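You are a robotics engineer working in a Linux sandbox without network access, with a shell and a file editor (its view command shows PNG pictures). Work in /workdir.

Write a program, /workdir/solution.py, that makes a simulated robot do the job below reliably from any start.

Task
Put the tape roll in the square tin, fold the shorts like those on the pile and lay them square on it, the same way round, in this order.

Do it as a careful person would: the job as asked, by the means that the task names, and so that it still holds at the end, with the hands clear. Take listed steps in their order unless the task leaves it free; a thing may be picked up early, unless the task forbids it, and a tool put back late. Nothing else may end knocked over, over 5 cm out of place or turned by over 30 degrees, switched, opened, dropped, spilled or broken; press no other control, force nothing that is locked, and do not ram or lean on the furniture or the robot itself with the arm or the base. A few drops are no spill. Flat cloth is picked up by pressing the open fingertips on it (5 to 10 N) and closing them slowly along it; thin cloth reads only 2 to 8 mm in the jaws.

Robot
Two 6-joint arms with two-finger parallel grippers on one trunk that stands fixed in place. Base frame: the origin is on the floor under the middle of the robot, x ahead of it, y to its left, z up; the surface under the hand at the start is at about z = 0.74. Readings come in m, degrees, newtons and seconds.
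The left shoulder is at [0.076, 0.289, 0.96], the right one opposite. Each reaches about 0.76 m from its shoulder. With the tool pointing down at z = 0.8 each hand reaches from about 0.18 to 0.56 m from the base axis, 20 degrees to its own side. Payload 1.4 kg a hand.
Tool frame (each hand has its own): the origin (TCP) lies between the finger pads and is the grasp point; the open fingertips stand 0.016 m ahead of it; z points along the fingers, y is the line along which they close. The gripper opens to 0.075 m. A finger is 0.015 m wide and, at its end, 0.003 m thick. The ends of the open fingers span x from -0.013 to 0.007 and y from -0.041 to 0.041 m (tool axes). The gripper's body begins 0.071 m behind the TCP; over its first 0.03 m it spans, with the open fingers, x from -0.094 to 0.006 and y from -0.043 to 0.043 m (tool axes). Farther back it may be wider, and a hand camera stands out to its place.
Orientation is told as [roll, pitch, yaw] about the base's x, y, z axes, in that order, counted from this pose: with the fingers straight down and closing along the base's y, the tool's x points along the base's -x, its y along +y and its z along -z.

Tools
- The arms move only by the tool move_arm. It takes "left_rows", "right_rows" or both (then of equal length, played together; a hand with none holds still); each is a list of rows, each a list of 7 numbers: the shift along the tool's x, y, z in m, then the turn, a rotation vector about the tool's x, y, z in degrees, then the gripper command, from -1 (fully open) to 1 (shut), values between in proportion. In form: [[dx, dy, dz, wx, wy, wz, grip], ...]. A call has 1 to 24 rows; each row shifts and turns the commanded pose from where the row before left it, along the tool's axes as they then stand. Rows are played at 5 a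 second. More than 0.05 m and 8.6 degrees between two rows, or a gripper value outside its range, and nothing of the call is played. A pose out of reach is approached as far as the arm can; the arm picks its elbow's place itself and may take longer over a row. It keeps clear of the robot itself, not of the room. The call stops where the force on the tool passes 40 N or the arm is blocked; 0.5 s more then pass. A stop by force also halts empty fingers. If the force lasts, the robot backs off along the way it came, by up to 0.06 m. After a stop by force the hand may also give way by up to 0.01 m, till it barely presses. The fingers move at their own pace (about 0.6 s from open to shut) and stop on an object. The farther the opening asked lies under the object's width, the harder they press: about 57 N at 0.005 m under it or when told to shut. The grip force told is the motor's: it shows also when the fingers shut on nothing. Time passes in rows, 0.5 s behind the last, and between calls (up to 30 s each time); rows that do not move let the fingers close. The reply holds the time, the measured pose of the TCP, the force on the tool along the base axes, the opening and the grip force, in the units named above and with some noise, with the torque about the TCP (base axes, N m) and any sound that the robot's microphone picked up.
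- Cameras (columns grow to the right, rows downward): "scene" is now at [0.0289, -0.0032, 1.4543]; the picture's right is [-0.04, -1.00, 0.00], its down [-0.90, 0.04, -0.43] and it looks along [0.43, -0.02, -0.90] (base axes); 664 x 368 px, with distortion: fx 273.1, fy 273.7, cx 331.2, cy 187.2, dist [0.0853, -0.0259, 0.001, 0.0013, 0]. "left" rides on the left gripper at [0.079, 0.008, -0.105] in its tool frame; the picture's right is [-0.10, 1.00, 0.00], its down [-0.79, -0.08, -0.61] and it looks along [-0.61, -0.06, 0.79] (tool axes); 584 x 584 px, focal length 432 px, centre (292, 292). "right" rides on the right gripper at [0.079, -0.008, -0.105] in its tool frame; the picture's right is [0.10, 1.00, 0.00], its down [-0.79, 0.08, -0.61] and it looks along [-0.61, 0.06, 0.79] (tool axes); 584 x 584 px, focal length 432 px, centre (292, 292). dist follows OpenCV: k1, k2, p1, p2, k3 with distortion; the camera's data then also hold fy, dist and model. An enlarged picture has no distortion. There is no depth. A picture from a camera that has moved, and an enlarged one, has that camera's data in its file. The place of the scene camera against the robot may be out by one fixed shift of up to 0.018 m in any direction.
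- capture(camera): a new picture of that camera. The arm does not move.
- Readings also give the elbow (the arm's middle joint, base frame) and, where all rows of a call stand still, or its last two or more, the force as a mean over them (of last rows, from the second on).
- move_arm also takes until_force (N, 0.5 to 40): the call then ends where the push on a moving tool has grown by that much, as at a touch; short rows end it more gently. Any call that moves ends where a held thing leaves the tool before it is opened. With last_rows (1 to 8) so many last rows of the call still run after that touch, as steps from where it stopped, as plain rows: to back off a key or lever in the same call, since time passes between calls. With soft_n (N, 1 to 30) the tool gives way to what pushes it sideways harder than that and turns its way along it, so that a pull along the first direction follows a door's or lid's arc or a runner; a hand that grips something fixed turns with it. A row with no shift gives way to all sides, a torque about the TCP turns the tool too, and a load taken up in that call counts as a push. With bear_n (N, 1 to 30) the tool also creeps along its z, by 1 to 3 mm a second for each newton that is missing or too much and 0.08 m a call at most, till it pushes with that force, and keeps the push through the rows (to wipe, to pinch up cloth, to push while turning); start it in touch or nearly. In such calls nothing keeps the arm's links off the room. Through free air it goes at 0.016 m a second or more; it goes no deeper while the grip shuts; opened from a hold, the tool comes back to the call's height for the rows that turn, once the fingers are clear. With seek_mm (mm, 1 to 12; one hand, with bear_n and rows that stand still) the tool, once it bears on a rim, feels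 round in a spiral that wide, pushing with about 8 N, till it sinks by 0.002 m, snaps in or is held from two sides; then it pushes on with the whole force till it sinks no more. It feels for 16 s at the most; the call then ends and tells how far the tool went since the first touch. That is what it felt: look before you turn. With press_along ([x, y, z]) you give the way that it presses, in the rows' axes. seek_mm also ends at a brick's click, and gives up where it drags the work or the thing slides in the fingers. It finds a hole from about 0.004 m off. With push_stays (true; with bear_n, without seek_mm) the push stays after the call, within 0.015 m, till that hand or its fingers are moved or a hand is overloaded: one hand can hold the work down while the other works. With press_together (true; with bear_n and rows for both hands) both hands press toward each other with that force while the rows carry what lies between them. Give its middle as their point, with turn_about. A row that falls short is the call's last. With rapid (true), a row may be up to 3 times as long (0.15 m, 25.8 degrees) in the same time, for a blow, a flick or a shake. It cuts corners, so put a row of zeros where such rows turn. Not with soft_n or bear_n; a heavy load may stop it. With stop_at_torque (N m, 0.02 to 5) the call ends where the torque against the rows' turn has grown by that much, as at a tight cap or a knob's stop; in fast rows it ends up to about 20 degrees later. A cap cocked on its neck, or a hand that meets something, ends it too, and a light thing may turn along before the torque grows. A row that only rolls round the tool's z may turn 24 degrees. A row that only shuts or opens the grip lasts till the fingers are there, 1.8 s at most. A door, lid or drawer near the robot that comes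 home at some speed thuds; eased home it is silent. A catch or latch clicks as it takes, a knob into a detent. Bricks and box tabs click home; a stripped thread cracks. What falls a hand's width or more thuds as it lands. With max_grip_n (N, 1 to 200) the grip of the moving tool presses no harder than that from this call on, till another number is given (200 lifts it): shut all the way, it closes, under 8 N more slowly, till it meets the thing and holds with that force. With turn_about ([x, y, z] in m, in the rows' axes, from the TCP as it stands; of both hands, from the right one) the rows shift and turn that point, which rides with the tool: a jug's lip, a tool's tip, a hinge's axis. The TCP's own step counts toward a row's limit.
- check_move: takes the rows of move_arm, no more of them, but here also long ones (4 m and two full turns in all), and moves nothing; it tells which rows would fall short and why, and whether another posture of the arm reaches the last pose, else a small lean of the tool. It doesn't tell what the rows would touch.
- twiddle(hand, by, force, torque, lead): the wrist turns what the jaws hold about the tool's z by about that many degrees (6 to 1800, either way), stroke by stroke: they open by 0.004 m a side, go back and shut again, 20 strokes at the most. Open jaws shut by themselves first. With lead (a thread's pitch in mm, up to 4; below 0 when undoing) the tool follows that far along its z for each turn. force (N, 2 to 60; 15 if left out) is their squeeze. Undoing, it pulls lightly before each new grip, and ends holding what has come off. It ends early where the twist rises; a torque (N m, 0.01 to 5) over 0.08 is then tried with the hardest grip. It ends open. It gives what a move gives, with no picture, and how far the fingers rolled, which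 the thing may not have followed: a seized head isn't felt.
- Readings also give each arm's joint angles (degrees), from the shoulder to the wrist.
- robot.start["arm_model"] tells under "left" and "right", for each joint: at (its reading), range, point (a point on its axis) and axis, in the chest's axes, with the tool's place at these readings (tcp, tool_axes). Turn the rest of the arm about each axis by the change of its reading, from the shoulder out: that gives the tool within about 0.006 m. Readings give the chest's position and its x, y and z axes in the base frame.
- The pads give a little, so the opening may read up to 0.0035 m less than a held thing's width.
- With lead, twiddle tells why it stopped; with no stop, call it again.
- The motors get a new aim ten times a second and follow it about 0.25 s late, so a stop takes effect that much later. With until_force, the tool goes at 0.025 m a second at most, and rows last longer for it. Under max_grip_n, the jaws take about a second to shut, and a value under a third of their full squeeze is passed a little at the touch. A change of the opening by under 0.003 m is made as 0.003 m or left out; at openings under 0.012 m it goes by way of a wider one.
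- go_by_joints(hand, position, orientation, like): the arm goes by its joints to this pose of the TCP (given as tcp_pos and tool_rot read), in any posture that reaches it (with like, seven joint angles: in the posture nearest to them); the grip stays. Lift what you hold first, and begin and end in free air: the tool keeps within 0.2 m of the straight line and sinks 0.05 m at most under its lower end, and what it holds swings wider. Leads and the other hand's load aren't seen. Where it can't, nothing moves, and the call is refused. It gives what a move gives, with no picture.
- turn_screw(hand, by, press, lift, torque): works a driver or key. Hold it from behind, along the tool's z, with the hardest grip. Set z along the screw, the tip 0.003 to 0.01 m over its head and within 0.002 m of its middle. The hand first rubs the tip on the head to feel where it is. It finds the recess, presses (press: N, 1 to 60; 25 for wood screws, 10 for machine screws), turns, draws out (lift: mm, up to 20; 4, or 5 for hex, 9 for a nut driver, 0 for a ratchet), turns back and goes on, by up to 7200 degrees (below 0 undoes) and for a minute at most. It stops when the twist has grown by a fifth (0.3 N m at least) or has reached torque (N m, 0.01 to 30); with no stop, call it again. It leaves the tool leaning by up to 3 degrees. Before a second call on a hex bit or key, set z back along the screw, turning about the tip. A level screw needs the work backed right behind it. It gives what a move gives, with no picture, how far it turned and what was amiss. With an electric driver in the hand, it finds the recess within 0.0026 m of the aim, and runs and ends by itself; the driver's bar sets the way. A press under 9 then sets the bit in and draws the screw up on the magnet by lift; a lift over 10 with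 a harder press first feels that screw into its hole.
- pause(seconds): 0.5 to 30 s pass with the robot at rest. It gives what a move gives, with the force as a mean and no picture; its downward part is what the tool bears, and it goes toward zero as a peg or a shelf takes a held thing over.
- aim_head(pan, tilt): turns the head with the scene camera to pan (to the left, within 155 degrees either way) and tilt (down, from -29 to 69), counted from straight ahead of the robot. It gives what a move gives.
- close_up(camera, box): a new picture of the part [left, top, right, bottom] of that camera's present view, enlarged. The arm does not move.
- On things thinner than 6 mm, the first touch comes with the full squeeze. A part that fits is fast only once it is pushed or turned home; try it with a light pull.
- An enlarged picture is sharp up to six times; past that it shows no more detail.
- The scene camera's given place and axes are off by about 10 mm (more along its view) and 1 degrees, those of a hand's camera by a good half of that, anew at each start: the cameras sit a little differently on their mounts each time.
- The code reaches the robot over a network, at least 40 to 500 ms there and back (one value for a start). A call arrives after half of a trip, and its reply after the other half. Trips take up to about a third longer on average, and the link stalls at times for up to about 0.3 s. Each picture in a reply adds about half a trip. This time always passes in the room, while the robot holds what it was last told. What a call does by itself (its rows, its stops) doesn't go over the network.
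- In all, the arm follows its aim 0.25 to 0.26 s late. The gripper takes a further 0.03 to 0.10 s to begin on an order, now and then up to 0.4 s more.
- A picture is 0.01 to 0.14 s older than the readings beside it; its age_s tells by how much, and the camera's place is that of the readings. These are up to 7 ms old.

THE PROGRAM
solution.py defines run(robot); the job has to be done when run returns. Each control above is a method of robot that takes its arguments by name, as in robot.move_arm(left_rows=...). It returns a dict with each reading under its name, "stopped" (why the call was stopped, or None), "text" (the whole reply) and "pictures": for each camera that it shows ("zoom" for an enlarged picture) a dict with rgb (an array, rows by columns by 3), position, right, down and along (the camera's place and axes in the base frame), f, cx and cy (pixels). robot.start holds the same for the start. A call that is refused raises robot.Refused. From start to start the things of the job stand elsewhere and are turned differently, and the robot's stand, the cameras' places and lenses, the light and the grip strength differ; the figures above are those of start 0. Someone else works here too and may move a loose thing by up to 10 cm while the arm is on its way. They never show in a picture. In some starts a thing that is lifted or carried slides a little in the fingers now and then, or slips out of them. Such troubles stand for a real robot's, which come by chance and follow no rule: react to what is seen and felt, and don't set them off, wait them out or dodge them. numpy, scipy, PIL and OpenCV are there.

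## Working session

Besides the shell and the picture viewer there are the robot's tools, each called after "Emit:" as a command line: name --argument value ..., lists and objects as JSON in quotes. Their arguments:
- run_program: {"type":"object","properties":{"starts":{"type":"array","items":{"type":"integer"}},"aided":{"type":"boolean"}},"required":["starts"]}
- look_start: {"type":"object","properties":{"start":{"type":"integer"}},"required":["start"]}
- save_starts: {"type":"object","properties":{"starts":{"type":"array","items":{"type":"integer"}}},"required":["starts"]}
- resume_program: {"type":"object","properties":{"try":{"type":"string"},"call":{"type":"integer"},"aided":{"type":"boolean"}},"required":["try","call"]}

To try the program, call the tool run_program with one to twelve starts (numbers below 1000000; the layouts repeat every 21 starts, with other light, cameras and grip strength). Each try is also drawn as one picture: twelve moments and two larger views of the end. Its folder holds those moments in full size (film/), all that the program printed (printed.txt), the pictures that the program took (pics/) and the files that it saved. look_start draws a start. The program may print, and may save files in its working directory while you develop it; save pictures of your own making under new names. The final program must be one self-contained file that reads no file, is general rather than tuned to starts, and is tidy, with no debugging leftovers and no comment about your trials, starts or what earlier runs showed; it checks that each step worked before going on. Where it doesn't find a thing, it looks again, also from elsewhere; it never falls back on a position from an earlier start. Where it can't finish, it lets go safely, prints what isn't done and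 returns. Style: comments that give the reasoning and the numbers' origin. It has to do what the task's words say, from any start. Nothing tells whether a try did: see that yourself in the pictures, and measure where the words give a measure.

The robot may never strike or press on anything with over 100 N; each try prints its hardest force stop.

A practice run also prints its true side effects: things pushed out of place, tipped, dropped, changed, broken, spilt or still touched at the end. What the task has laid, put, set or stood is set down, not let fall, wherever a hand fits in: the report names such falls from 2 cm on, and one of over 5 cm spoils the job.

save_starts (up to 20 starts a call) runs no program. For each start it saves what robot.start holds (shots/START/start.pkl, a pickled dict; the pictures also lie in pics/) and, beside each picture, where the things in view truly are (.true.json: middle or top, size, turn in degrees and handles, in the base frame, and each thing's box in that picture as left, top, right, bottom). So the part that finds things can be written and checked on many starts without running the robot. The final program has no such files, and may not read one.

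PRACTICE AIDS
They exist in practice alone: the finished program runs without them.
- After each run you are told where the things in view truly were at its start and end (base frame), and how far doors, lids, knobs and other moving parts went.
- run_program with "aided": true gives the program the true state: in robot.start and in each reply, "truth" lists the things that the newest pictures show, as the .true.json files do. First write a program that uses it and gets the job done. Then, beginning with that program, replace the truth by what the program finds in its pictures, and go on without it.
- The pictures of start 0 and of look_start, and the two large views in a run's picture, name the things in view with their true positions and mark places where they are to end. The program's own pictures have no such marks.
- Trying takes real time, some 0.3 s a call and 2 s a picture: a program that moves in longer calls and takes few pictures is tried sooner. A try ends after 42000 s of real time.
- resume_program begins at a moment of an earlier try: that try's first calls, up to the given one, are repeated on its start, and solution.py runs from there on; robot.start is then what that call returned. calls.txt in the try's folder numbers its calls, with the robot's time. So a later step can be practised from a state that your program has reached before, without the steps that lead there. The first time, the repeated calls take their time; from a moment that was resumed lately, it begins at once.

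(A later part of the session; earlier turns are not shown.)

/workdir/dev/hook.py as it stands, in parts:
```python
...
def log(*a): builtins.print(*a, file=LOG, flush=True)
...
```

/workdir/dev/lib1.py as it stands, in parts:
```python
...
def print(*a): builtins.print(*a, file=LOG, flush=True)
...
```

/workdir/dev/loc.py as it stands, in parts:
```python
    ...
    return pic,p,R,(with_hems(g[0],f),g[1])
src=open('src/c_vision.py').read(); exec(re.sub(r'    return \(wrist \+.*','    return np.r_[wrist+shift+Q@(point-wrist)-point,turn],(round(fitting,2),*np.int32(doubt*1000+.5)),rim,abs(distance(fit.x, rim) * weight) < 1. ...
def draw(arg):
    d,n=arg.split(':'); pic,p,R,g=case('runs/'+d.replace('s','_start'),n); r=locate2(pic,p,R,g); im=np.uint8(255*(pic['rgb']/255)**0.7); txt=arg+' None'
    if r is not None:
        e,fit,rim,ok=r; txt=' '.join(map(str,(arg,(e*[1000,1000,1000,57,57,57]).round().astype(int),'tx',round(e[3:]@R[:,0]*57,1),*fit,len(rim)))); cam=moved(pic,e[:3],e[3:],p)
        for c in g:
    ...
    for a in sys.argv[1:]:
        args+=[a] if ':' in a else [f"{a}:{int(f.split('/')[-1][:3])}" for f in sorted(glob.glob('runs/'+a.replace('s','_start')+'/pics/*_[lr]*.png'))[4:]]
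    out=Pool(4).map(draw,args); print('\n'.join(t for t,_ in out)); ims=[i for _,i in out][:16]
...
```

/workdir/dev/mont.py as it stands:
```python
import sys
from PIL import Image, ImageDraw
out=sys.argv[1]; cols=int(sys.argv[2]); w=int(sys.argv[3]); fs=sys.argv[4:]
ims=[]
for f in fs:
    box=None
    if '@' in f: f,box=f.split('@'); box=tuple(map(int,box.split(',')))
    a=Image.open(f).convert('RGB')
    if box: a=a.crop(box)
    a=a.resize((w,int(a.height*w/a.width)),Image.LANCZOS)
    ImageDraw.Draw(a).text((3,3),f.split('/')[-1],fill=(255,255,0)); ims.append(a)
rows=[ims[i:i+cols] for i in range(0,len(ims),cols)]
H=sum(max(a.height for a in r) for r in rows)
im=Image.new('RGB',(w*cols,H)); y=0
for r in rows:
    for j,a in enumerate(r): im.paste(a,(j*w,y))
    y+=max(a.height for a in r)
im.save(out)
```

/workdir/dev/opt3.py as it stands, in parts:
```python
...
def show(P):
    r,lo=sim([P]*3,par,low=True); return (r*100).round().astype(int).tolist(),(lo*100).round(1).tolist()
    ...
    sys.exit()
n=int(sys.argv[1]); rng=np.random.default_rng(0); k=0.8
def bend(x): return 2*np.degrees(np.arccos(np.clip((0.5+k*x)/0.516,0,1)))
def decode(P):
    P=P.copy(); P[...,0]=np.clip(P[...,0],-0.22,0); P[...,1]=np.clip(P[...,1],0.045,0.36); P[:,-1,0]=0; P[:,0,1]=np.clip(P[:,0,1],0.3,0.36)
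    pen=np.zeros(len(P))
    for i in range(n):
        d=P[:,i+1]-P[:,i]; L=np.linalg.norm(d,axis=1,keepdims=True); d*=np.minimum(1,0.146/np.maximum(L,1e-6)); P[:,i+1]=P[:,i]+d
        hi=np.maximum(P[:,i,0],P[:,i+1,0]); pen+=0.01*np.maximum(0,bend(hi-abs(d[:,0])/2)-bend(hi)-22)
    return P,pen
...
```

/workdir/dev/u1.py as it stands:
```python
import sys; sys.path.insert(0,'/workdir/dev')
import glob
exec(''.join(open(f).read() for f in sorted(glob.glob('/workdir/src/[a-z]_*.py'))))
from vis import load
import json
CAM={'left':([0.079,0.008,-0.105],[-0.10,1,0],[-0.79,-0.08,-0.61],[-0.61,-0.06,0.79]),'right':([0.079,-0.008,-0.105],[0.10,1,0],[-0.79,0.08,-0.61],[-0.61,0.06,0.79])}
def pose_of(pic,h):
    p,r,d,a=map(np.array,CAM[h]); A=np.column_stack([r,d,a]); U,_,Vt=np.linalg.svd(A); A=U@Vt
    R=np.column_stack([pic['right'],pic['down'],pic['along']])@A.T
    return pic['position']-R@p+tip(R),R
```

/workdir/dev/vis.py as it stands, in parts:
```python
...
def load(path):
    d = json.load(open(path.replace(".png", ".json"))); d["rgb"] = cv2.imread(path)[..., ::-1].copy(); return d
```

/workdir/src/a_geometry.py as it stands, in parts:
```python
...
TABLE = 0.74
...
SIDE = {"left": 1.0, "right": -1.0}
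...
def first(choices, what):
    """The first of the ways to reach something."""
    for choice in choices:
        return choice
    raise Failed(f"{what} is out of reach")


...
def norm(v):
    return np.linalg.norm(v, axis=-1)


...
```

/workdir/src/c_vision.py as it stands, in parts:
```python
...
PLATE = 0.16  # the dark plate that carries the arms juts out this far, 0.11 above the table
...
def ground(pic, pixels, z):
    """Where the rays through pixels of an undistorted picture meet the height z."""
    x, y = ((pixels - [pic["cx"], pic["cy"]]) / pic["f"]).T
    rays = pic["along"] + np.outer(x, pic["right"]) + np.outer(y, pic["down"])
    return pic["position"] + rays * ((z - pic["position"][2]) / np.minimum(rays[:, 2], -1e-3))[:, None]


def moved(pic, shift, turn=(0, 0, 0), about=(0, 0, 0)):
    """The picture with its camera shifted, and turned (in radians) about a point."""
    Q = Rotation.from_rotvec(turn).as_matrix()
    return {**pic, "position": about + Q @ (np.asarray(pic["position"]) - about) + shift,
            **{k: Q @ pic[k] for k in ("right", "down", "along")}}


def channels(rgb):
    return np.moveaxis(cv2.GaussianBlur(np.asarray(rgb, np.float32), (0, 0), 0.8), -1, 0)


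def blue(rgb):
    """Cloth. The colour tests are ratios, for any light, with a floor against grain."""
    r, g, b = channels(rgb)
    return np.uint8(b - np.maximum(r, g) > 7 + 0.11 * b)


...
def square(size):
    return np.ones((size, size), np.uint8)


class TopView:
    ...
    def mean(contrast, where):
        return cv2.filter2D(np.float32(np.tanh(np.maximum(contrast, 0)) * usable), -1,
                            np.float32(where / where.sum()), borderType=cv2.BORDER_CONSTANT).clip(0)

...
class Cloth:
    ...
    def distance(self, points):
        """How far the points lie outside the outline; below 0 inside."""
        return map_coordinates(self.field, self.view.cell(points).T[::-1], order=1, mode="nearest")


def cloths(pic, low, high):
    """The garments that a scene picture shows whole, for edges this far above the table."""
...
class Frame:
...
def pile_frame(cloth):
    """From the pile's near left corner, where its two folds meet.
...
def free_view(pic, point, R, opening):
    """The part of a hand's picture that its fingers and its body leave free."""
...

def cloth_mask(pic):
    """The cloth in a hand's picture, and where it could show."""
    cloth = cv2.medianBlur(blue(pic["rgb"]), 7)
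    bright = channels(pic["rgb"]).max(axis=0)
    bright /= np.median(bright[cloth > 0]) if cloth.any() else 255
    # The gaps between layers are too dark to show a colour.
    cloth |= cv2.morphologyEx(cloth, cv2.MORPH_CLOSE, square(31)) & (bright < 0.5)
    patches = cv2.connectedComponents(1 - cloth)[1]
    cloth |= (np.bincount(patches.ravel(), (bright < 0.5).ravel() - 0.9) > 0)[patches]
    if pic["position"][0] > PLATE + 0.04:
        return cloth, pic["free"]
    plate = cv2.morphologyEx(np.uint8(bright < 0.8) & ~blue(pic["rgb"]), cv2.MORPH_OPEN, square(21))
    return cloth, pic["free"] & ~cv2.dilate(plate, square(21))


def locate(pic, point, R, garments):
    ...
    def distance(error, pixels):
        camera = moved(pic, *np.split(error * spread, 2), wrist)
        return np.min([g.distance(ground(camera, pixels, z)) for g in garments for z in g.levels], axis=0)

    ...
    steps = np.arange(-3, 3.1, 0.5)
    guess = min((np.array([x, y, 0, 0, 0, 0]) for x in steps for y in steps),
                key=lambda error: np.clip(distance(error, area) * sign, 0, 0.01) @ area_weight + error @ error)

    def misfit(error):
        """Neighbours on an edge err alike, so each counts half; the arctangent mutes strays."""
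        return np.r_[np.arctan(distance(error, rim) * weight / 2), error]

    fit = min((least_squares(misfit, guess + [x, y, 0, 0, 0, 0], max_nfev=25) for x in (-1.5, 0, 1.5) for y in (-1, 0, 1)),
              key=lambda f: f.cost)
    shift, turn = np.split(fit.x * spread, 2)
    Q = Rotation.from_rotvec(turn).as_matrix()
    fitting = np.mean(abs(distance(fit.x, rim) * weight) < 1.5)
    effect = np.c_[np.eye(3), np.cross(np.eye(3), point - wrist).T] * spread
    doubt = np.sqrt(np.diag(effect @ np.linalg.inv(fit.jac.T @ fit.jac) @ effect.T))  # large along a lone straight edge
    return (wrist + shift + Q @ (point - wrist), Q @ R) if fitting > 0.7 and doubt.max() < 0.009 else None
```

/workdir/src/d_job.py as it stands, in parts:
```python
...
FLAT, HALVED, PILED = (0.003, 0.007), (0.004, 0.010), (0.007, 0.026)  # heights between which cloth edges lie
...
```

View /workdir/m0.png

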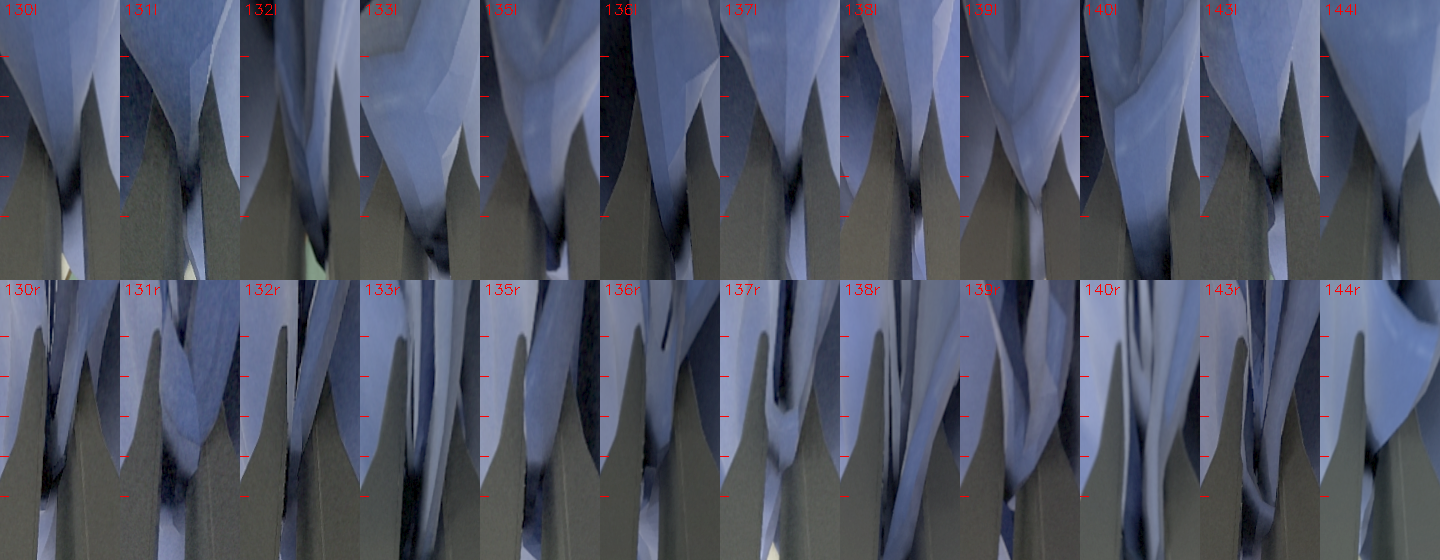

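```bash
cd /workdir && cat > dev/pin.py <<'EOF'
import re,glob,sys
rows=[]
for run in sys.argv[1:]:
  for d in sorted(glob.glob(f'runs/{run}_start*')):
    n={'l':0,'r':0}; seen=False
    for l in open(d+'/log.txt'):
        if ' r w=' in l: seen=True
        if 'pinch' in l and seen:
            for h,w,dd,r,F in re.findall(r'([lr]) w=([\d.]+) d=\((.*?)\) r=\[(.*?)\] F=\[(.*?)\]',l):
                n[h]+=1; F=[int(x) for x in F.split()]; rows.append((h,n[h],int(dd.split(',')[0]),d.split('start')[1],float(w),F[2],F[4],F[0]))
last=None
for r in sorted(rows):
    if r[:2]!=last: print('\n',*r[:2],end=': '); last=r[:2]
    print(f"[{r[3]} d{r[2]} w{r[4]} F{r[5]} T{r[6]} fx{r[7]}]",end=' ')
EOF
python dev/pin.py 022; ls dev; ls runs | cut -d_ -f1 | uniq -c | tr '\n' ' '
```

```text
 l 1: [130 d-3 w7.8 F20 T48 fx0] [131 d-2 w6.8 F19 T48 fx-1] [143 d-2 w6.8 F19 T44 fx1] [144 d0 w9.0 F17 T-37 fx-4] [136 d3 w4.7 F16 T-25 fx-1] [138 d4 w6.6 F20 T-60 fx-2] [132 d6 w4.8 F19 T-37 fx-1] [137 d7 w7.0 F19 T-49 fx-4] [140 d7 w4.5 F17 T-41 fx0] [133 d8 w4.8 F16 T-55 fx-3] [139 d8 w7.0 F21 T-66 fx-5] [135 d12 w4.4 F21 T-52 fx-2] 
 l 2: [135 d0 w7.1 F25 T74 fx2] [133 d1 w8.6 F20 T15 fx1] [136 d2 w7.0 F24 T-40 fx0] [140 d4 w8.0 F22 T-6 fx-2] [132 d5 w7.4 F23 T4 fx-3] 
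 r 1: [130 d-5 w6.7 F23 T53 fx1] [131 d-5 w8.4 F20 T41 fx0] [136 d-4 w7.8 F22 T29 fx1] [132 d-2 w7.9 F22 T55 fx3] [135 d-2 w8.2 F23 T26 fx1] [143 d-2 w4.3 F22 T57 fx2] [138 d0 w4.5 F22 T50 fx4] [144 d0 w5.9 F24 T45 fx-1] [133 d1 w4.8 F24 T-33 fx-3] [137 d2 w6.1 F22 T35 fx2] [140 d3 w3.5 F22 T4 fx-1] [139 d15 w1.9 F26 T-41 fx-3] 
 r 2: [133 d-8 w7.0 F26 T-57 fx-5] [139 d-5 w7.9 F34 T-47 fx-4] [140 d-3 w7.0 F25 T28 fx0] [143 d-2 w7.2 F28 T26 fx0] [138 d-1 w7.0 F27 T15 fx2] areas.py
build.py
calib.py
chain.py
chain2.py
chain3.py
dry.py
dry2.py
e1.py
e2.py
e2b.py
e3.py
e4.py
e5.py
e6.py
gap.py
hook.py
kin.py
layouts.pkl
lib0.py
lib1.py
loc.py
loc2.py
logs.sh
mont.py
opt.py
opt3.py
own.npy
p1.py
p2.py
p3.py
p4.py
p5.py
p5b.py
p6.py
p7.py
par.npy
par1.npy
par2.npy
piles.py
pin.py
q1.py
q2.py
q3.py
q4.py
q5.py
q6.py
r1.py
r2.py
r3.py
see1.py
see2.py
t1.py
t2.py
t3.py
t4.py
t5.py
t6.py
tops.py
u1.py
vis.py
      1 002      10 003       1 004       1 005       1 006       1 007       1 008       1 009       1 010       4 011      12 012      12 013      12 014       1 015       2 016       2 017       8 018       8 019       1 020      12 021      12 022 
```

```bash
cd /workdir && cat > dev/loc3.py <<'EOF'
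"""loc3.py run : locate on the pictures taken with the cloth in hand"""
import sys; _a=sys.argv; __name__='x'
exec(open('/workdir/dev/loc.py').read()); __name__='__main__'
_case=case
def case(d,n):
    f=glob.glob(f'{d}/pics/{int(n):03d}_*.png')[0]; h=f.split('_')[-1][:-4]; pic=load(f); p,R=pose_of(pic,h)
    m=[l for l in open(d+'/log.txt') if 'mount' in l][0]; m=np.array(eval(eval(m.split('mount')[1])[h[0]]))/1000
    pic=moved(pic,R@m); free=free_view(pic,p,R,0.007)
    pile=pile_frame(min(cloths(load(sorted(glob.glob(d+'/pics/*scene.png'))[1]),*PILED),key=lambda c:c.area))
    px=np.argwhere(free)[:,::-1]; u=(ground(pic,px,TABLE)-p)@pile.u; bad=px[u>0.05]; free[bad[:,1],bad[:,0]]=0
    pic['free']=free
    return pic,p,R,(pile.cloth,)
from multiprocessing import Pool
args=[]; ref=[]
for d in sorted(glob.glob(f'runs/{sys.argv[1]}_start*')):
    s=[l for l in open(d+'/log.txt') if 'sight' in l and ' r(' in l][-2].split()[1:]
    for h,x in zip(SIDE,s):
        args.append(f"{sys.argv[1]}s{d.split('start')[1]}:{int(sorted(glob.glob(d+f'/pics/*{h}.png'))[-1].split('/')[-1][:3])}"); ref.append(x)
out=Pool(4).map(draw,args); print('\n'.join(t+'   '+r for (t,_),r in zip(out,ref))); ims=[cv2.resize(i,(250,250),interpolation=cv2.INTER_AREA) for _,i in out]
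cv2.imwrite('m0.png',np.vstack([np.hstack(ims[i:i+6]) for i in range(0,len(ims),6)])[...,::-1])
EOF
python dev/loc3.py 022
```

```text
Traceback (most recent call last):
  File "/workdir/dev/loc3.py", line 19, in <module>
    out=Pool(4).map(draw,args); print('\n'.join(t+'   '+r for (t,_),r in zip(out,ref))); ims=[cv2.resize(i,(250,250),interpolation=cv2.INTER_AREA) for _,i in out]
_pickle.PicklingError: Can't pickle <function draw at 0x7f1f79993880>: import of module 'x' failed
```

View /workdir/m0.png

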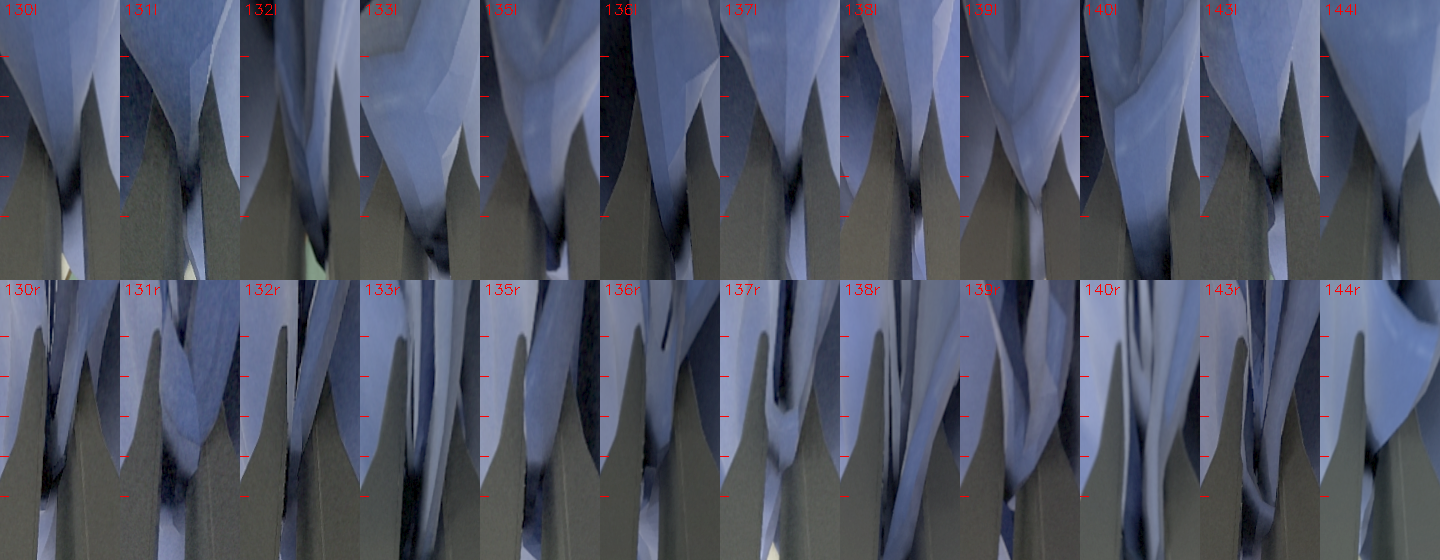

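```bash
cd /workdir && python - <<'EOF'
p='dev/loc3.py'; s=open(p).read()
s=s.replace("import sys; _a=sys.argv; __name__='x'\nexec(open('/workdir/dev/loc.py').read()); __name__='__main__'","exec(open('/workdir/dev/loc.py').read().split('if __name__')[0])")
open(p,'w').write(s)
EOF
python dev/loc3.py 022 | sed 's/022s//'
```

```text
130:100 [ -2 -12   2   0  -1  -1] tx -0.2 0.93 2 4 5 46   l(1,-4,-5)(2,2,3)
130:101 [ 4 14  3  1 -1  0] tx 0.8 1.0 3 5 7 31   r(-5,-13,-10)(-1,3,-2)
131:111 [19  1 -5  1 -1  0] tx 0.5 0.75 2 3 4 69   l(-19,-7,-10)(2,1,3)
131:112 [14 11  4  1 -1 -1] tx 1.1 1.0 3 4 6 33   r(-15,-12,-5)(3,2,1)
132:186 [-42 -42 -17   2   4  -7] tx 4.7 0.52 2 3 2 136   l(3,-8,-28)(5,3,-0)
132:187 [-5 24  3  1  0  0] tx 0.6 0.82 2 4 6 38   r(4,-26,-12)(-1,1,2)
133:118 [  8   9 -17   3   2  -2] tx 2.8 0.49 2 3 3 102   l(-1,-14,2)(2,-2,0)
133:119 [-17  30 -15  -3   2   7] tx -6.0 0.51 3 3 2 88   r(9,-19,6)(-0,-2,-1)
135:139 [ 7 32 -5  3  0 -1] tx 0.9 0.97 6 5 5 34   l(8,-17,1)(-1,-2,0)
135:140 None   r(12,-22,-2)(-2,-1,-1)
136:110 [15 10 -4  2  0  0] tx 0.0 0.62 3 3 4 69   l(-12,-1,3)(-1,-2,-0)
136:111 [ 0 -3 -1  1  0 -2] tx 0.4 1.0 3 5 5 43   r(-3,-4,3)(-0,-2,0)
137:107 [-11  15  -6   1   1   2] tx 0.8 0.96 2 3 4 48   l(11,-7,5)(-1,-2,0)
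137:108 [-23  22   2   1   1   2] tx -0.4 1.0 2 4 5 40   r(21,-25,-7)(0,2,-1)
138:106 [  1   4 -10   1   1  -1] tx 1.7 0.72 2 3 3 60   l(6,-17,17)(2,-3,1)
138:107 [ -2 -13  -4  -1   1  -1] tx -0.8 0.9 5 13 8 29   r(-10,-13,3)(0,-1,1)
139:118 [21 23 -6  2  1  0] tx 1.5 0.66 2 3 2 80   l(-15,-16,-4)(-3,1,-0)
139:119 None   r(18,-42,-5)(2,-1,-3)
140:109 [ 12  21 -22   2   5  -1] tx 5.2 0.62 2 3 3 84   l(-6,-25,2)(-2,-1,-0)
140:110 [-5 31  1  1  0  2] tx -0.0 0.8 2 5 5 46   r(6,-34,-7)(-0,1,-3)
143:111 [  0 -12   0   0   1  -1] tx 0.6 0.93 2 4 4 57   l(15,6,-11)(5,-1,2)
143:112 [-3 17  2  0 -1  1] tx 0.5 0.86 2 3 4 42   r(11,-17,-11)(2,4,-2)
144:109 [10 35 -7  2  1  1] tx 0.9 0.71 2 3 3 70   l(-1,-28,2)(-2,-1,0)
144:110 [-3 28  5  1  0  1] tx 0.8 1.0 2 4 5 26   r(0,-35,-7)(0,1,-2)
```

View /workdir/m0.png

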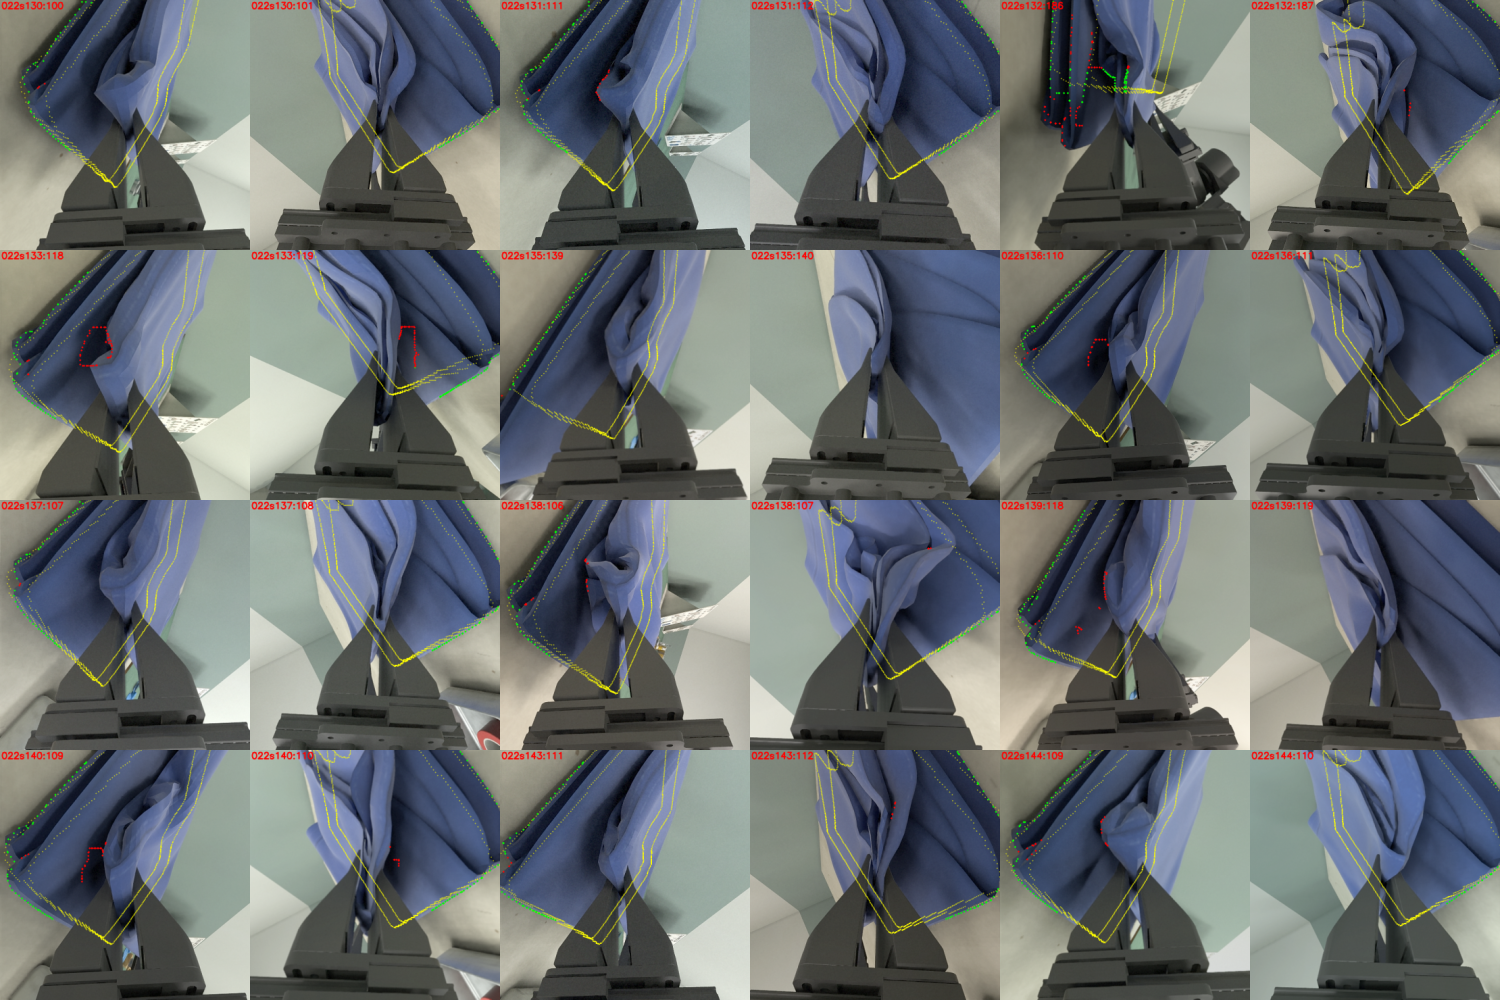

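```bash
cd /workdir && cat > dev/loc4.py <<'EOF'
exec(open('/workdir/dev/loc.py').read().split('if __name__')[0])
s=src[src.index('def locate'):].replace('def locate','def locate3')
s=s[:s.index('    fit = min((least')]+'''    rng=np.random.default_rng(0)
    fits=sorted((least_squares(misfit, rng.normal(size=6)*[1.2,1.2,.5,.5,.5,.5], max_nfev=40) for _ in range(30)),key=lambda f:f.cost); last=-9
    print('guess',guess[:2]*20)
    for f in fits:
        if f.cost-last>0.3 and f.cost<fits[0].cost+15:
            shift,turn=np.split(f.x*spread,2); print(round(f.cost,1),np.round(1000*(wrist+shift+Rotation.from_rotvec(turn).as_matrix()@(point-wrist)-point)),np.round(np.degrees(turn)),np.round(shift*1000),round(np.mean(abs(distance(f.x, rim) * weight) < 1.5),2))
        last=f.cost
'''
exec(s)
for a in sys.argv[1:]:
    d,n=a.split(':'); print(a); locate3(*case('runs/'+d.replace('s','_start'),n))
EOF
python dev/loc4.py 022s139:80 022s139:76 022s132:151 022s132:135; python - <<'EOF'
import cv2,numpy as np
for f,y in (('132/pics/186_left',200),('133/pics/118_left',240),('132/pics/151_left',200)):
    im=cv2.GaussianBlur(cv2.imread('/workdir/runs/022_start'+f+'.png'),(0,0),1)[...,::-1]
    print(f,' '.join(f"{x}:{','.join(map(str,im[y,x]))}" for x in range(10,290,14)))
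EOF
python dev/mont.py m0.png 3 480 runs/022_start139/pics/080_right.png runs/022_start132/pics/186_left.png runs/022_start132/pics/135_left.png
```

```text
022s139:80
guess [-60.  10.]
11.1 [ -6.  46. -22.] [0. 6. 3.] [ 8. 37. -5.] 0.95
11.5 [ -6.  44. -19.] [-0.  6.  4.] [ 9. 34. -1.] 0.95
12.3 [-11.  45. -18.] [-2.  5.  3.] [-0. 41. -2.] 0.94
13.5 [-14.  38. -15.] [-0.  7.  3.] [ 0. 31.  4.] 0.94
19.6 [-20.  29. -10.] [2. 5. 4.] [-7. 16.  1.] 0.85
20.3 [-13.  34. -12.] [0. 4. 5.] [-1. 20. -1.] 0.84
21.6 [-20.  31.  -9.] [-0.  3.  4.] [-10.  20.   1.] 0.83
21.9 [-24.  28.  -7.] [0. 3. 4.] [-14.  16.   1.] 0.83
23.2 [-38.  27.  -8.] [0. 2. 2.] [-33.  22.  -3.] 0.82
25.0 [-47.  23.  -6.] [-0.  2.  1.] [-42.  19.  -1.] 0.8
022s139:76
guess [-60.  20.]
14.1 [-13.  43. -21.] [-0.  7.  2.] [ 3. 37. -3.] 0.93
15.4 [-13.  40. -19.] [2. 8. 2.] [ 4. 31. -1.] 0.95
16.2 [-22.  38. -17.] [2. 7. 1.] [-9. 34. -1.] 0.95
19.2 [-18.  38. -16.] [1. 6. 3.] [-4. 27. -4.] 0.85
20.4 [-17.  38. -13.] [1. 5. 3.] [-4. 28. -1.] 0.78
21.6 [-28.  34. -11.] [0. 4. 3.] [-16.  26.  -1.] 0.76
22.6 [-32.  32. -10.] [0. 3. 3.] [-21.  24.  -1.] 0.74
23.7 [-11.  40. -14.] [-2.  3.  6.] [ 4. 29. -2.] 0.74
022s132:151
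guess [ 10. -40.]
23.8 [-2.  7. 14.] [-5. -3. -0.] [-5. 14. -3.] 0.88
24.1 [-4.  8. 16.] [-5. -3.  0.] [-8. 13. -1.] 0.88
24.9 [-4. 10. 19.] [-5. -2.  0.] [-8. 16.  3.] 0.87
25.6 [-4. 12. 20.] [-5. -2.  0.] [-8. 17.  5.] 0.87
022s132:135
guess [ 10. -60.]
22.2 [-6. 13. 16.] [-5. -2. -0.] [-8. 19. -1.] 0.86
23.1 [-2. 17. 18.] [-5. -2. -2.] [ 0. 27.  2.] 0.84
29.2 [-18.  40. -37.] [10.  5.  2.] [-14.  20.  -5.] 0.75
32.9 [ -5.  43. -38.] [ 4. 10. -0.] [10. 36. -3.] 0.65
132/pics/186_left 10:101,97,78 24:96,92,74 38:92,89,72 52:84,81,66 66:75,72,58 80:63,61,49 94:31,31,24 108:4,5,4 122:14,20,35 136:10,13,22 150:2,2,4 164:23,28,41 178:22,30,50 192:26,33,50 206:6,8,14 220:9,13,20 234:8,10,17 248:2,2,4 262:1,0,1 276:21,29,47
133/pics/118_left 10:81,79,63 24:63,62,50 38:39,45,61 52:24,32,50 66:9,14,25 80:4,7,15 94:11,15,25 108:34,43,62 122:35,45,70 136:37,49,75 150:40,50,75 164:35,43,64 178:20,26,40 192:9,12,21 206:6,9,16 220:4,7,13 234:6,8,14 248:38,41,50 262:42,48,65 276:35,42,60
132/pics/151_left 10:111,111,92 24:112,111,93 38:117,117,98 52:117,117,97 66:120,120,100 80:120,118,98 94:125,124,103 108:124,123,102 122:109,108,90 136:99,97,80 150:63,61,51 164:11,16,27 178:9,11,20 192:20,28,48 206:69,84,123 220:83,97,135 234:85,97,133 248:87,101,136 262:88,101,137 276:83,95,127
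```

View /workdir/m0.png

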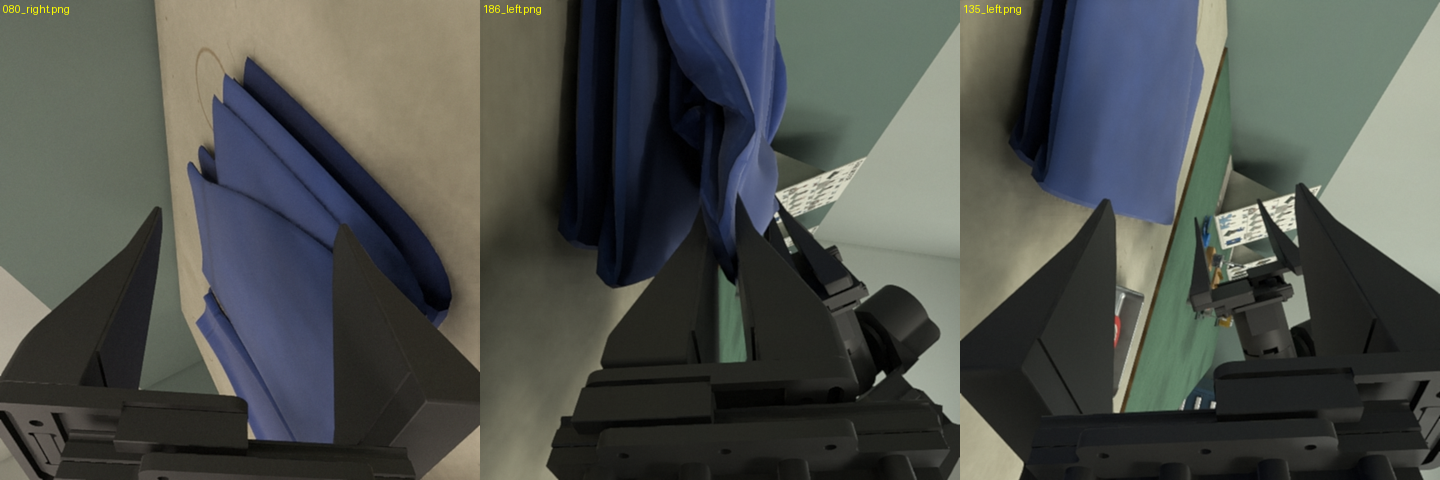

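```bash
cd /workdir && nproc && cp -r src old/src_022 && cat > dev/loc5.py <<'EOF'
"""loc5.py out runs : locate on all sighting pictures, results pickled"""
exec(open('/workdir/dev/loc.py').read().split('if __name__')[0])
import pickle,time
if len(sys.argv)>3: src=open(sys.argv[3]).read(); exec(src[src.index('def cloth_mask'):])
exec(re.sub(r'    return \(wrist \+.*','    return np.r_[wrist+shift+Q@(point-wrist)-point,turn],fitting,doubt,fit.cost,len(rim)',src[src.index('def locate'):]).replace('def locate','def locate2'))
def one(a):
    cv2.setNumThreads(1); c=case(*a); t=time.process_time(); r=locate2(*c); return a,(r,time.process_time()-t)
args=[]
for run in sys.argv[2].split(','):
  for d in sorted(glob.glob(f'runs/{run}_start*')):
    n=sum('locate' in l for l in open(d+'/log.txt')); fs=sorted(glob.glob(d+'/pics/*_[lr]*.png'))
    if run=='022': fs=fs[:-2*sum('covers' in l for l in open(d+'/log.txt'))]
    args+=[(d,int(f.split('/')[-1][:3])) for f in fs[-n:]]
from multiprocessing import Pool
out=dict(Pool(4).map(one,args)); pickle.dump(out,open(sys.argv[1],'wb'))
ok=[r for r,_ in out.values() if r is not None]
print(len(out),len(ok),'time',np.mean([t for _,t in out.values()]).round(2),'fit',np.percentile([r[1] for r in ok],[1,5,20,50]).round(2),'cost',np.mean([r[3] for r in ok]).round(2))
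EOF
export OMP_NUM_THREADS=1 OPENBLAS_NUM_THREADS=1; time python dev/loc5.py /tmp/l_old.pkl 021,022 old/src_022/c_vision.py
python - <<'EOF'
p='/workdir/src/c_vision.py'; s=open(p).read()
a=s.index('def cloth_mask'); b=s.index('    if pic["position"][0] > PLATE')
s=s[:a]+'''def cloth_mask(pic):
    """The cloth in a hand's picture, and where it could show."""
    cloth = cv2.medianBlur(blue(pic["rgb"]), 7)
    bright = channels(pic["rgb"]).max(axis=0)
    bright /= np.percentile(bright[cloth > 0], 70) if cloth.any() else 255
    # Deep shade on cloth and the gaps between its layers are too dark to show a colour.
    cloth |= bright < 0.2
    cloth |= cv2.morphologyEx(cloth, cv2.MORPH_CLOSE, square(31)) & (bright < 0.5)
    patches = cv2.connectedComponents(pic["free"] & ~cloth)[1]
    cloth |= (np.bincount(patches.ravel(), (bright < 0.5).ravel() - 0.9) > 0)[patches]
    cloth = cv2.morphologyEx(cloth, cv2.MORPH_CLOSE, square(9))
'''+s[b:]
a=s.index('    def misfit(error):'); b=s.index('    shift, turn = np.split(fit.x')
s=s[:a]+'''    def refined(error):
        """Neighbours on an edge err alike, so each counts half; the arctangent mutes strays, ever more strictly."""
        for reach in (5, 2, 1):
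            fit = least_squares(lambda e: np.r_[reach * np.arctan(distance(e, rim) * weight / 2 / reach), e], error,
                                max_nfev=15, ftol=1e-3)
            error = fit.x
        return fit

    fit = min((refined(start + [x, 0, 0, 0, 0, 0]) for start in (guess, 0 * guess) for x in (-1.5, 0, 1.5)), key=lambda f: f.cost)
'''+s[b:]
open(p,'w').write(s)
EOF
time python dev/loc5.py /tmp/l_new.pkl 021,022
cat > dev/loc6.py <<'EOF'
import pickle,sys,numpy as np
A,B=(pickle.load(open(f,'rb')) for f in sys.argv[1:3]); S=[1000]*3+[57]*3
for k in A:
    a,b=A[k][0],B[k][0]
    if a is None or b is None:
        if a is not b: print(k,a is None,b is None)
    elif np.linalg.norm(a[0][:3]-b[0][:3])>0.005 or min(a[1],b[1])<0.72: print(k[0][5:].replace('_start','s')+':'+str(k[1]),*[f"{np.int32(r[0]*S)} {r[1]:.2f} c{r[3]:.0f} n{r[4]}" for r in (a,b)])
EOF
python dev/loc6.py /tmp/l_old.pkl /tmp/l_new.pkl | tr -s ' '
```

```text
2
243 243 time 0.41 fit [0.68 0.9  0.97 1.  ] cost 5.72
243 243 time 0.41 fit [0.58 0.66 0.93 1.  ] cost 10.23
021s105:62 [ 6 11 -6 2 0 0] 0.93 c6 n133 [ 4 4 -7 1 1 0] 1.00 c1 n123
021s105:67 [ 0 10 -6 1 1 1] 1.00 c1 n104 [-1 5 -6 1 1 2] 1.00 c1 n107
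021s105:74 [-1 4 6 2 0 0] 0.99 c1 n74 [-3 13 4 1 0 0] 1.00 c1 n73
021s106:70 [-7 2 6 -1 0 0] 1.00 c7 n233 [-10 -1 6 -1 0 0] 1.00 c6 n228
021s106:75 [-17 -8 -2 1 -1 0] 0.99 c7 n158 [14 -6 -2 1 -2 2] 0.66 c43 n214
021s106:80 [-18 -8 -1 1 -2 0] 1.00 c8 n159 [ 9 -6 -2 1 -3 2] 0.71 c41 n226
021s107:123 [-6 -8 -3 0 0 3] 1.00 c4 n153 [-1 -7 -1 0 0 3] 0.88 c17 n176
021s108:103 [ 4 -25 1 0 -2 1] 0.84 c18 n190 [ 26 -26 0 0 -3 2] 0.62 c44 n237
021s110:61 [ 4 4 2 -1 0 -2] 0.97 c10 n256 [ 4 -2 2 -1 0 -2] 0.98 c9 n257
021s110:72 [ 9 -9 1 0 -1 0] 0.98 c9 n162 [ 22 -11 0 0 -1 -1] 0.89 c19 n195
021s113:77 [ 1 -24 3 -4 0 2] 0.75 c38 n206 [-1 13 3 -6 1 0] 0.94 c17 n217
021s113:82 [-2 21 4 -6 1 0] 0.98 c15 n282 [-7 15 4 -6 0 0] 0.96 c21 n277
021s114:66 [ 6 28 -13 2 2 1] 1.00 c2 n102 [ 2 28 -10 1 2 2] 1.00 c2 n101
021s114:70 [-2 34 -7 2 1 1] 1.00 c2 n89 [-1 29 -8 1 1 1] 1.00 c2 n88
021s114:77 [-10 5 -1 -1 0 0] 1.00 c2 n129 [13 10 -5 -1 -2 0] 0.65 c41 n185
021s114:81 [-10 5 -1 -1 1 1] 1.00 c2 n140 [-16 7 -4 -1 0 0] 0.72 c45 n191
021s117:64 [-2 10 1 -1 1 -1] 0.93 c19 n330 [-8 5 1 -1 1 0] 0.99 c8 n309
021s117:69 [-3 10 0 -2 1 0] 0.97 c10 n245 [-5 5 1 -1 1 0] 1.00 c6 n239
021s118:104 [-19 33 -11 -1 2 8] 0.72 c20 n101 [-13 46 -27 0 7 5] 1.00 c8 n97
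021s118:114 [-18 4 -6 2 0 -1] 0.98 c3 n180 [-4 4 -8 1 0 -2] 0.78 c31 n232
021s118:115 [-18 -19 -6 -3 2 1] 1.00 c5 n162 [ -2 -14 -6 -3 0 3] 0.69 c44 n215
021s118:118 [-15 6 -4 2 0 -1] 0.97 c5 n181 [-5 3 -9 1 -1 0] 0.64 c41 n241
021s118:119 [-23 -19 -8 -3 2 0] 0.99 c5 n133 [-12 -16 -9 -2 -1 -1] 0.58 c55 n196
021s120:81 [-18 2 -1 0 -2 0] 1.00 c8 n153 [24 -3 -2 0 -3 3] 0.60 c54 n225
021s120:86 [-16 3 0 0 -2 0] 0.99 c9 n159 [15 -1 -2 0 -2 3] 0.64 c52 n230
021s121:76 [ 5 -12 1 0 0 2] 0.94 c6 n122 [ 2 -12 2 0 -1 0] 0.71 c49 n173
021s121:79 [ -1 -24 -5 2 0 -2] 1.00 c4 n168 [ 24 -21 -5 2 0 -2] 0.72 c31 n200
021s124:70 [-11 13 -10 2 2 -1] 1.00 c4 n191 [-15 17 -5 0 1 -2] 1.00 c4 n177
021s124:81 [-14 -6 3 -1 0 0] 0.97 c6 n162 [-12 -9 0 -1 0 0] 0.67 c78 n252
021s124:86 [-10 -3 5 -1 0 0] 0.96 c7 n149 [14 -5 0 -1 -2 4] 0.54 c67 n222
022s130:63 [-3 3 14 -2 -3 -2] 0.97 c11 n215 [-9 -1 15 -2 -3 -1] 0.98 c10 n214
022s130:67 [ 0 3 16 -2 -2 -3] 1.00 c9 n207 [-6 0 17 -1 -2 -2] 1.00 c8 n208
022s130:78 [ 4 -11 3 0 -3 -1] 0.90 c11 n149 [ 19 -13 0 0 -5 1] 0.68 c33 n192
022s131:73 [15 11 4 -1 0 -1] 0.98 c9 n248 [12 6 4 -1 0 -1] 0.98 c9 n249
022s131:78 [16 10 3 -1 0 -2] 0.99 c9 n264 [10 6 4 -1 0 -1] 1.00 c8 n265
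022s131:84 [16 -5 0 0 -1 0] 0.95 c10 n149 [23 -4 0 0 -1 0] 0.97 c13 n172
022s131:89 [21 -4 2 0 0 0] 1.00 c9 n153 [25 -6 0 0 -1 0] 0.97 c11 n167
022s132:135 [-9 -5 18 -3 -2 2] 0.73 c31 n144 [-9 2 15 -4 -2 0] 0.88 c22 n142
022s132:140 [-2 2 14 2 -7 -1] 0.66 c43 n176 [-3 0 15 2 -7 -1] 0.63 c43 n172
022s132:144 [-6 2 16 1 -6 0] 0.68 c44 n205 [-5 7 20 0 -5 0] 0.67 c46 n201
022s132:147 [ 5 -9 6 1 -3 -3] 0.55 c61 n192 [ 0 -2 13 2 -7 -2] 0.57 c49 n183
022s132:151 [-7 3 17 0 -5 0] 0.68 c42 n184 [-3 4 20 0 -4 0] 0.67 c44 n182
022s133:75 [ 0 14 -5 -1 2 0] 0.98 c10 n258 [-1 9 -5 -1 2 0] 0.98 c9 n260
022s133:79 [ 0 15 -5 -1 2 0] 0.96 c11 n272 [ 0 10 -6 -1 1 0] 0.97 c10 n261
022s133:80 [-8 18 -1 0 0 1] 1.00 c1 n54 [-9 11 3 0 0 0] 1.00 c1 n33
022s135:77 [-12 16 -1 3 2 2] 0.99 c7 n215 [-13 21 -3 0 0 0] 1.00 c7 n207
022s135:86 [-11 5 0 0 1 1] 0.95 c6 n144 [10 5 0 0 0 1] 0.73 c24 n178
022s136:79 [ 2 -23 -2 0 1 1] 0.93 c10 n150 [ 10 -24 -3 0 0 3] 0.63 c38 n190
022s137:81 [-18 -15 0 0 1 0] 1.00 c4 n136 [ 3 -13 -2 0 0 0] 0.66 c34 n191
022s138:66 [-2 14 1 -2 2 0] 0.98 c11 n336 [-6 11 2 -1 1 0] 0.98 c11 n341
022s139:76 [-24 36 -13 0 5 1] 0.86 c19 n148 [ -9 46 -23 -1 5 3] 0.94 c11 n108
022s139:85 [-3 -1 -1 1 -1 1] 1.00 c6 n172 [28 1 -4 1 -2 0] 0.68 c41 n221
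022s139:86 [ -1 -22 -6 -2 3 0] 0.95 c11 n170 [ 3 -20 -6 -1 0 -2] 0.57 c55 n234
022s139:90 [ 1 -27 -7 -2 2 0] 0.99 c7 n150 [ 4 -27 -5 -3 0 -2] 0.65 c50 n208
022s140:80 [-10 3 0 0 0 2] 0.97 c6 n150 [16 4 -1 0 0 3] 0.75 c28 n183
022s143:76 [ -1 -14 1 0 0 0] 0.79 c22 n192 [ 9 -13 2 -1 -3 0] 0.80 c25 n219
022s143:81 [ -6 -15 2 0 -1 0] 0.83 c20 n195 [ 0 -14 2 0 -2 0] 0.71 c31 n235
022s144:83 [-8 3 -7 3 1 0] 1.00 c3 n94 [23 16 0 0 -1 1] 0.68 c21 n122
real	1m47.320s
user	3m9.591s
sys	0m20.868s

real	1m45.568s
user	3m5.667s
sys	0m20.357s
```

```bash
cd /workdir && python - <<'EOF'
p='/workdir/src/c_vision.py'; s=open(p).read()
a=s.index('def cloth_mask'); b=s.index('def locate')
s=s[:a]+'''def cloth_mask(pic):
    """The cloth in a hand's picture, and where it could show."""
    cloth = cv2.medianBlur(blue(pic["rgb"]), 7)
    bright = channels(pic["rgb"]).max(axis=0)
    bright /= np.percentile(bright[cloth > 0], 70) if cloth.any() else 255
    plate = np.uint8((bright < 0.75) & (on_table(pic)[..., 0] < PLATE + 0.07)) & ~cloth
    free = pic["free"] & ~cv2.dilate(cv2.morphologyEx(plate, cv2.MORPH_OPEN, square(17)), square(21))
    # Deep shade on cloth and the gaps between its layers are too dark to show a colour.
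    cloth |= bright < 0.2
    cloth |= cv2.morphologyEx(cloth, cv2.MORPH_CLOSE, square(31)) & (bright < 0.5)
    patches = cv2.connectedComponents(free & ~cloth)[1]
    cloth |= (np.bincount(patches.ravel(), (bright < 0.5).ravel() - 0.9) > 0)[patches]
    return cv2.morphologyEx(cloth & free, cv2.MORPH_CLOSE, square(9)), cv2.erode(free, square(5))


'''+s[b:]
s=s.replace('''def moved(pic''','''def on_table(pic):
    """The place on the table for each pixel."""
    shape = pic["rgb"].shape
    return ground(pic, np.indices(shape[:2])[::-1].reshape(2, -1).T, TABLE).reshape(shape)


def moved(pic''')
open(p,'w').write(s)
EOF
export OMP_NUM_THREADS=1 OPENBLAS_NUM_THREADS=1; python dev/loc5.py /tmp/l_new.pkl 021,022; sed -i 's/>0.005 or min(a\[1\],b\[1\])<0.72/>0.0085 or b[1]<0.85/' dev/loc6.py; python dev/loc6.py /tmp/l_old.pkl /tmp/l_new.pkl | tr -s ' '
```

```text
243 243 time 0.42 fit [0.67 0.91 0.99 1.  ] cost 4.88
021s108:99 [ 5 -22 2 0 -3 0] 0.94 c12 n198 [ 5 -24 0 0 0 0] 0.78 c15 n156
021s110:68 [ 9 -9 0 0 -1 0] 0.93 c12 n167 [ 19 -10 0 0 0 0] 0.96 c8 n113
021s113:77 [ 1 -24 3 -4 0 2] 0.75 c38 n206 [-1 13 3 -6 1 0] 0.94 c17 n215
021s118:104 [-19 33 -11 -1 2 8] 0.72 c20 n101 [-18 31 -11 0 2 8] 0.80 c14 n87
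022s130:67 [ 0 3 16 -2 -2 -3] 1.00 c9 n207 [-9 -1 16 -1 -3 -1] 1.00 c8 n207
022s132:135 [-9 -5 18 -3 -2 2] 0.73 c31 n144 [-10 7 20 -4 -2 1] 0.87 c23 n141
022s132:140 [-2 2 14 2 -7 -1] 0.66 c43 n176 [-2 -4 14 2 -7 -1] 0.65 c43 n171
022s132:144 [-6 2 16 1 -6 0] 0.68 c44 n205 [-9 4 19 0 -5 0] 0.66 c46 n199
022s132:147 [ 5 -9 6 1 -3 -3] 0.55 c61 n192 [ 3 -4 13 2 -6 -2] 0.59 c49 n180
022s132:151 [-7 3 17 0 -5 0] 0.68 c42 n184 [-5 1 18 0 -5 0] 0.67 c44 n179
022s135:86 [-11 5 0 0 1 1] 0.95 c6 n144 [1 6 2 0 1 3] 1.00 c2 n89
022s135:87 [-6 -2 -4 0 1 0] 1.00 c5 n126 [-16 -5 -3 0 2 2] 1.00 c2 n82
022s139:76 [-24 36 -13 0 5 1] 0.86 c19 n148 [-14 44 -21 -1 6 2] 0.94 c11 n105
```

```bash
cd /workdir && python - <<'EOF'
p='/workdir/src/c_vision.py'; s=open(p).read()
a=s.index('    def refined(error):'); b=s.index('    shift, turn = np.split(fit.x')
s=s[:a]+'''    def refined(error):
        """Neighbours on an edge err alike, so each counts half; the arctangent mutes strays, gently at first."""
        for reach in (2, 1):
            fit = least_squares(lambda e: np.r_[reach * np.arctan(distance(e, rim) * weight / 2 / reach), e], error, max_nfev=20)
            error = fit.x
        return fit

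    # An outline with steps in it fits nearly in several ways, so the search starts all round the guess.
    scatter = np.random.default_rng(0).normal(size=(24, 6))
    fit = min((refined(guess * (i % 2) + s) for i, s in enumerate(scatter)), key=lambda f: f.cost)
'''+s[b:]
open(p,'w').write(s)
EOF
export OMP_NUM_THREADS=1 OPENBLAS_NUM_THREADS=1; python dev/loc.py 021s108:99 021s110:68 022s135:86 022s135:87 021s118:104 022s139:76 022s132:140 022s132:151
```

```text
021s108:99 [ -3 -26  -2   0  -4   1] tx -4.1 1.0 3 1 1 156
021s110:68 [14 -9  4  0 -1  0] tx -0.9 0.95 4 2 1 113
022s135:86 [2 6 1 0 2 3] tx 0.1 1.0 6 2 2 89
022s135:87 [-17  -6  -3  -1   3   2] tx -3.2 1.0 4 2 1 82
021s118:104 [-14  47 -27  -3   7   5] tx -8.1 1.0 2 2 2 87
022s139:76 [-14  45 -23  -2   6   3] tx -6.1 0.94 3 2 1 105
022s132:140 [-10  24 -32   7   4   1] tx 7.5 0.88 3 3 2 171
022s132:151 [ 3  6 17 -5 -2 -1] tx -4.0 0.84 2 2 1 179
```

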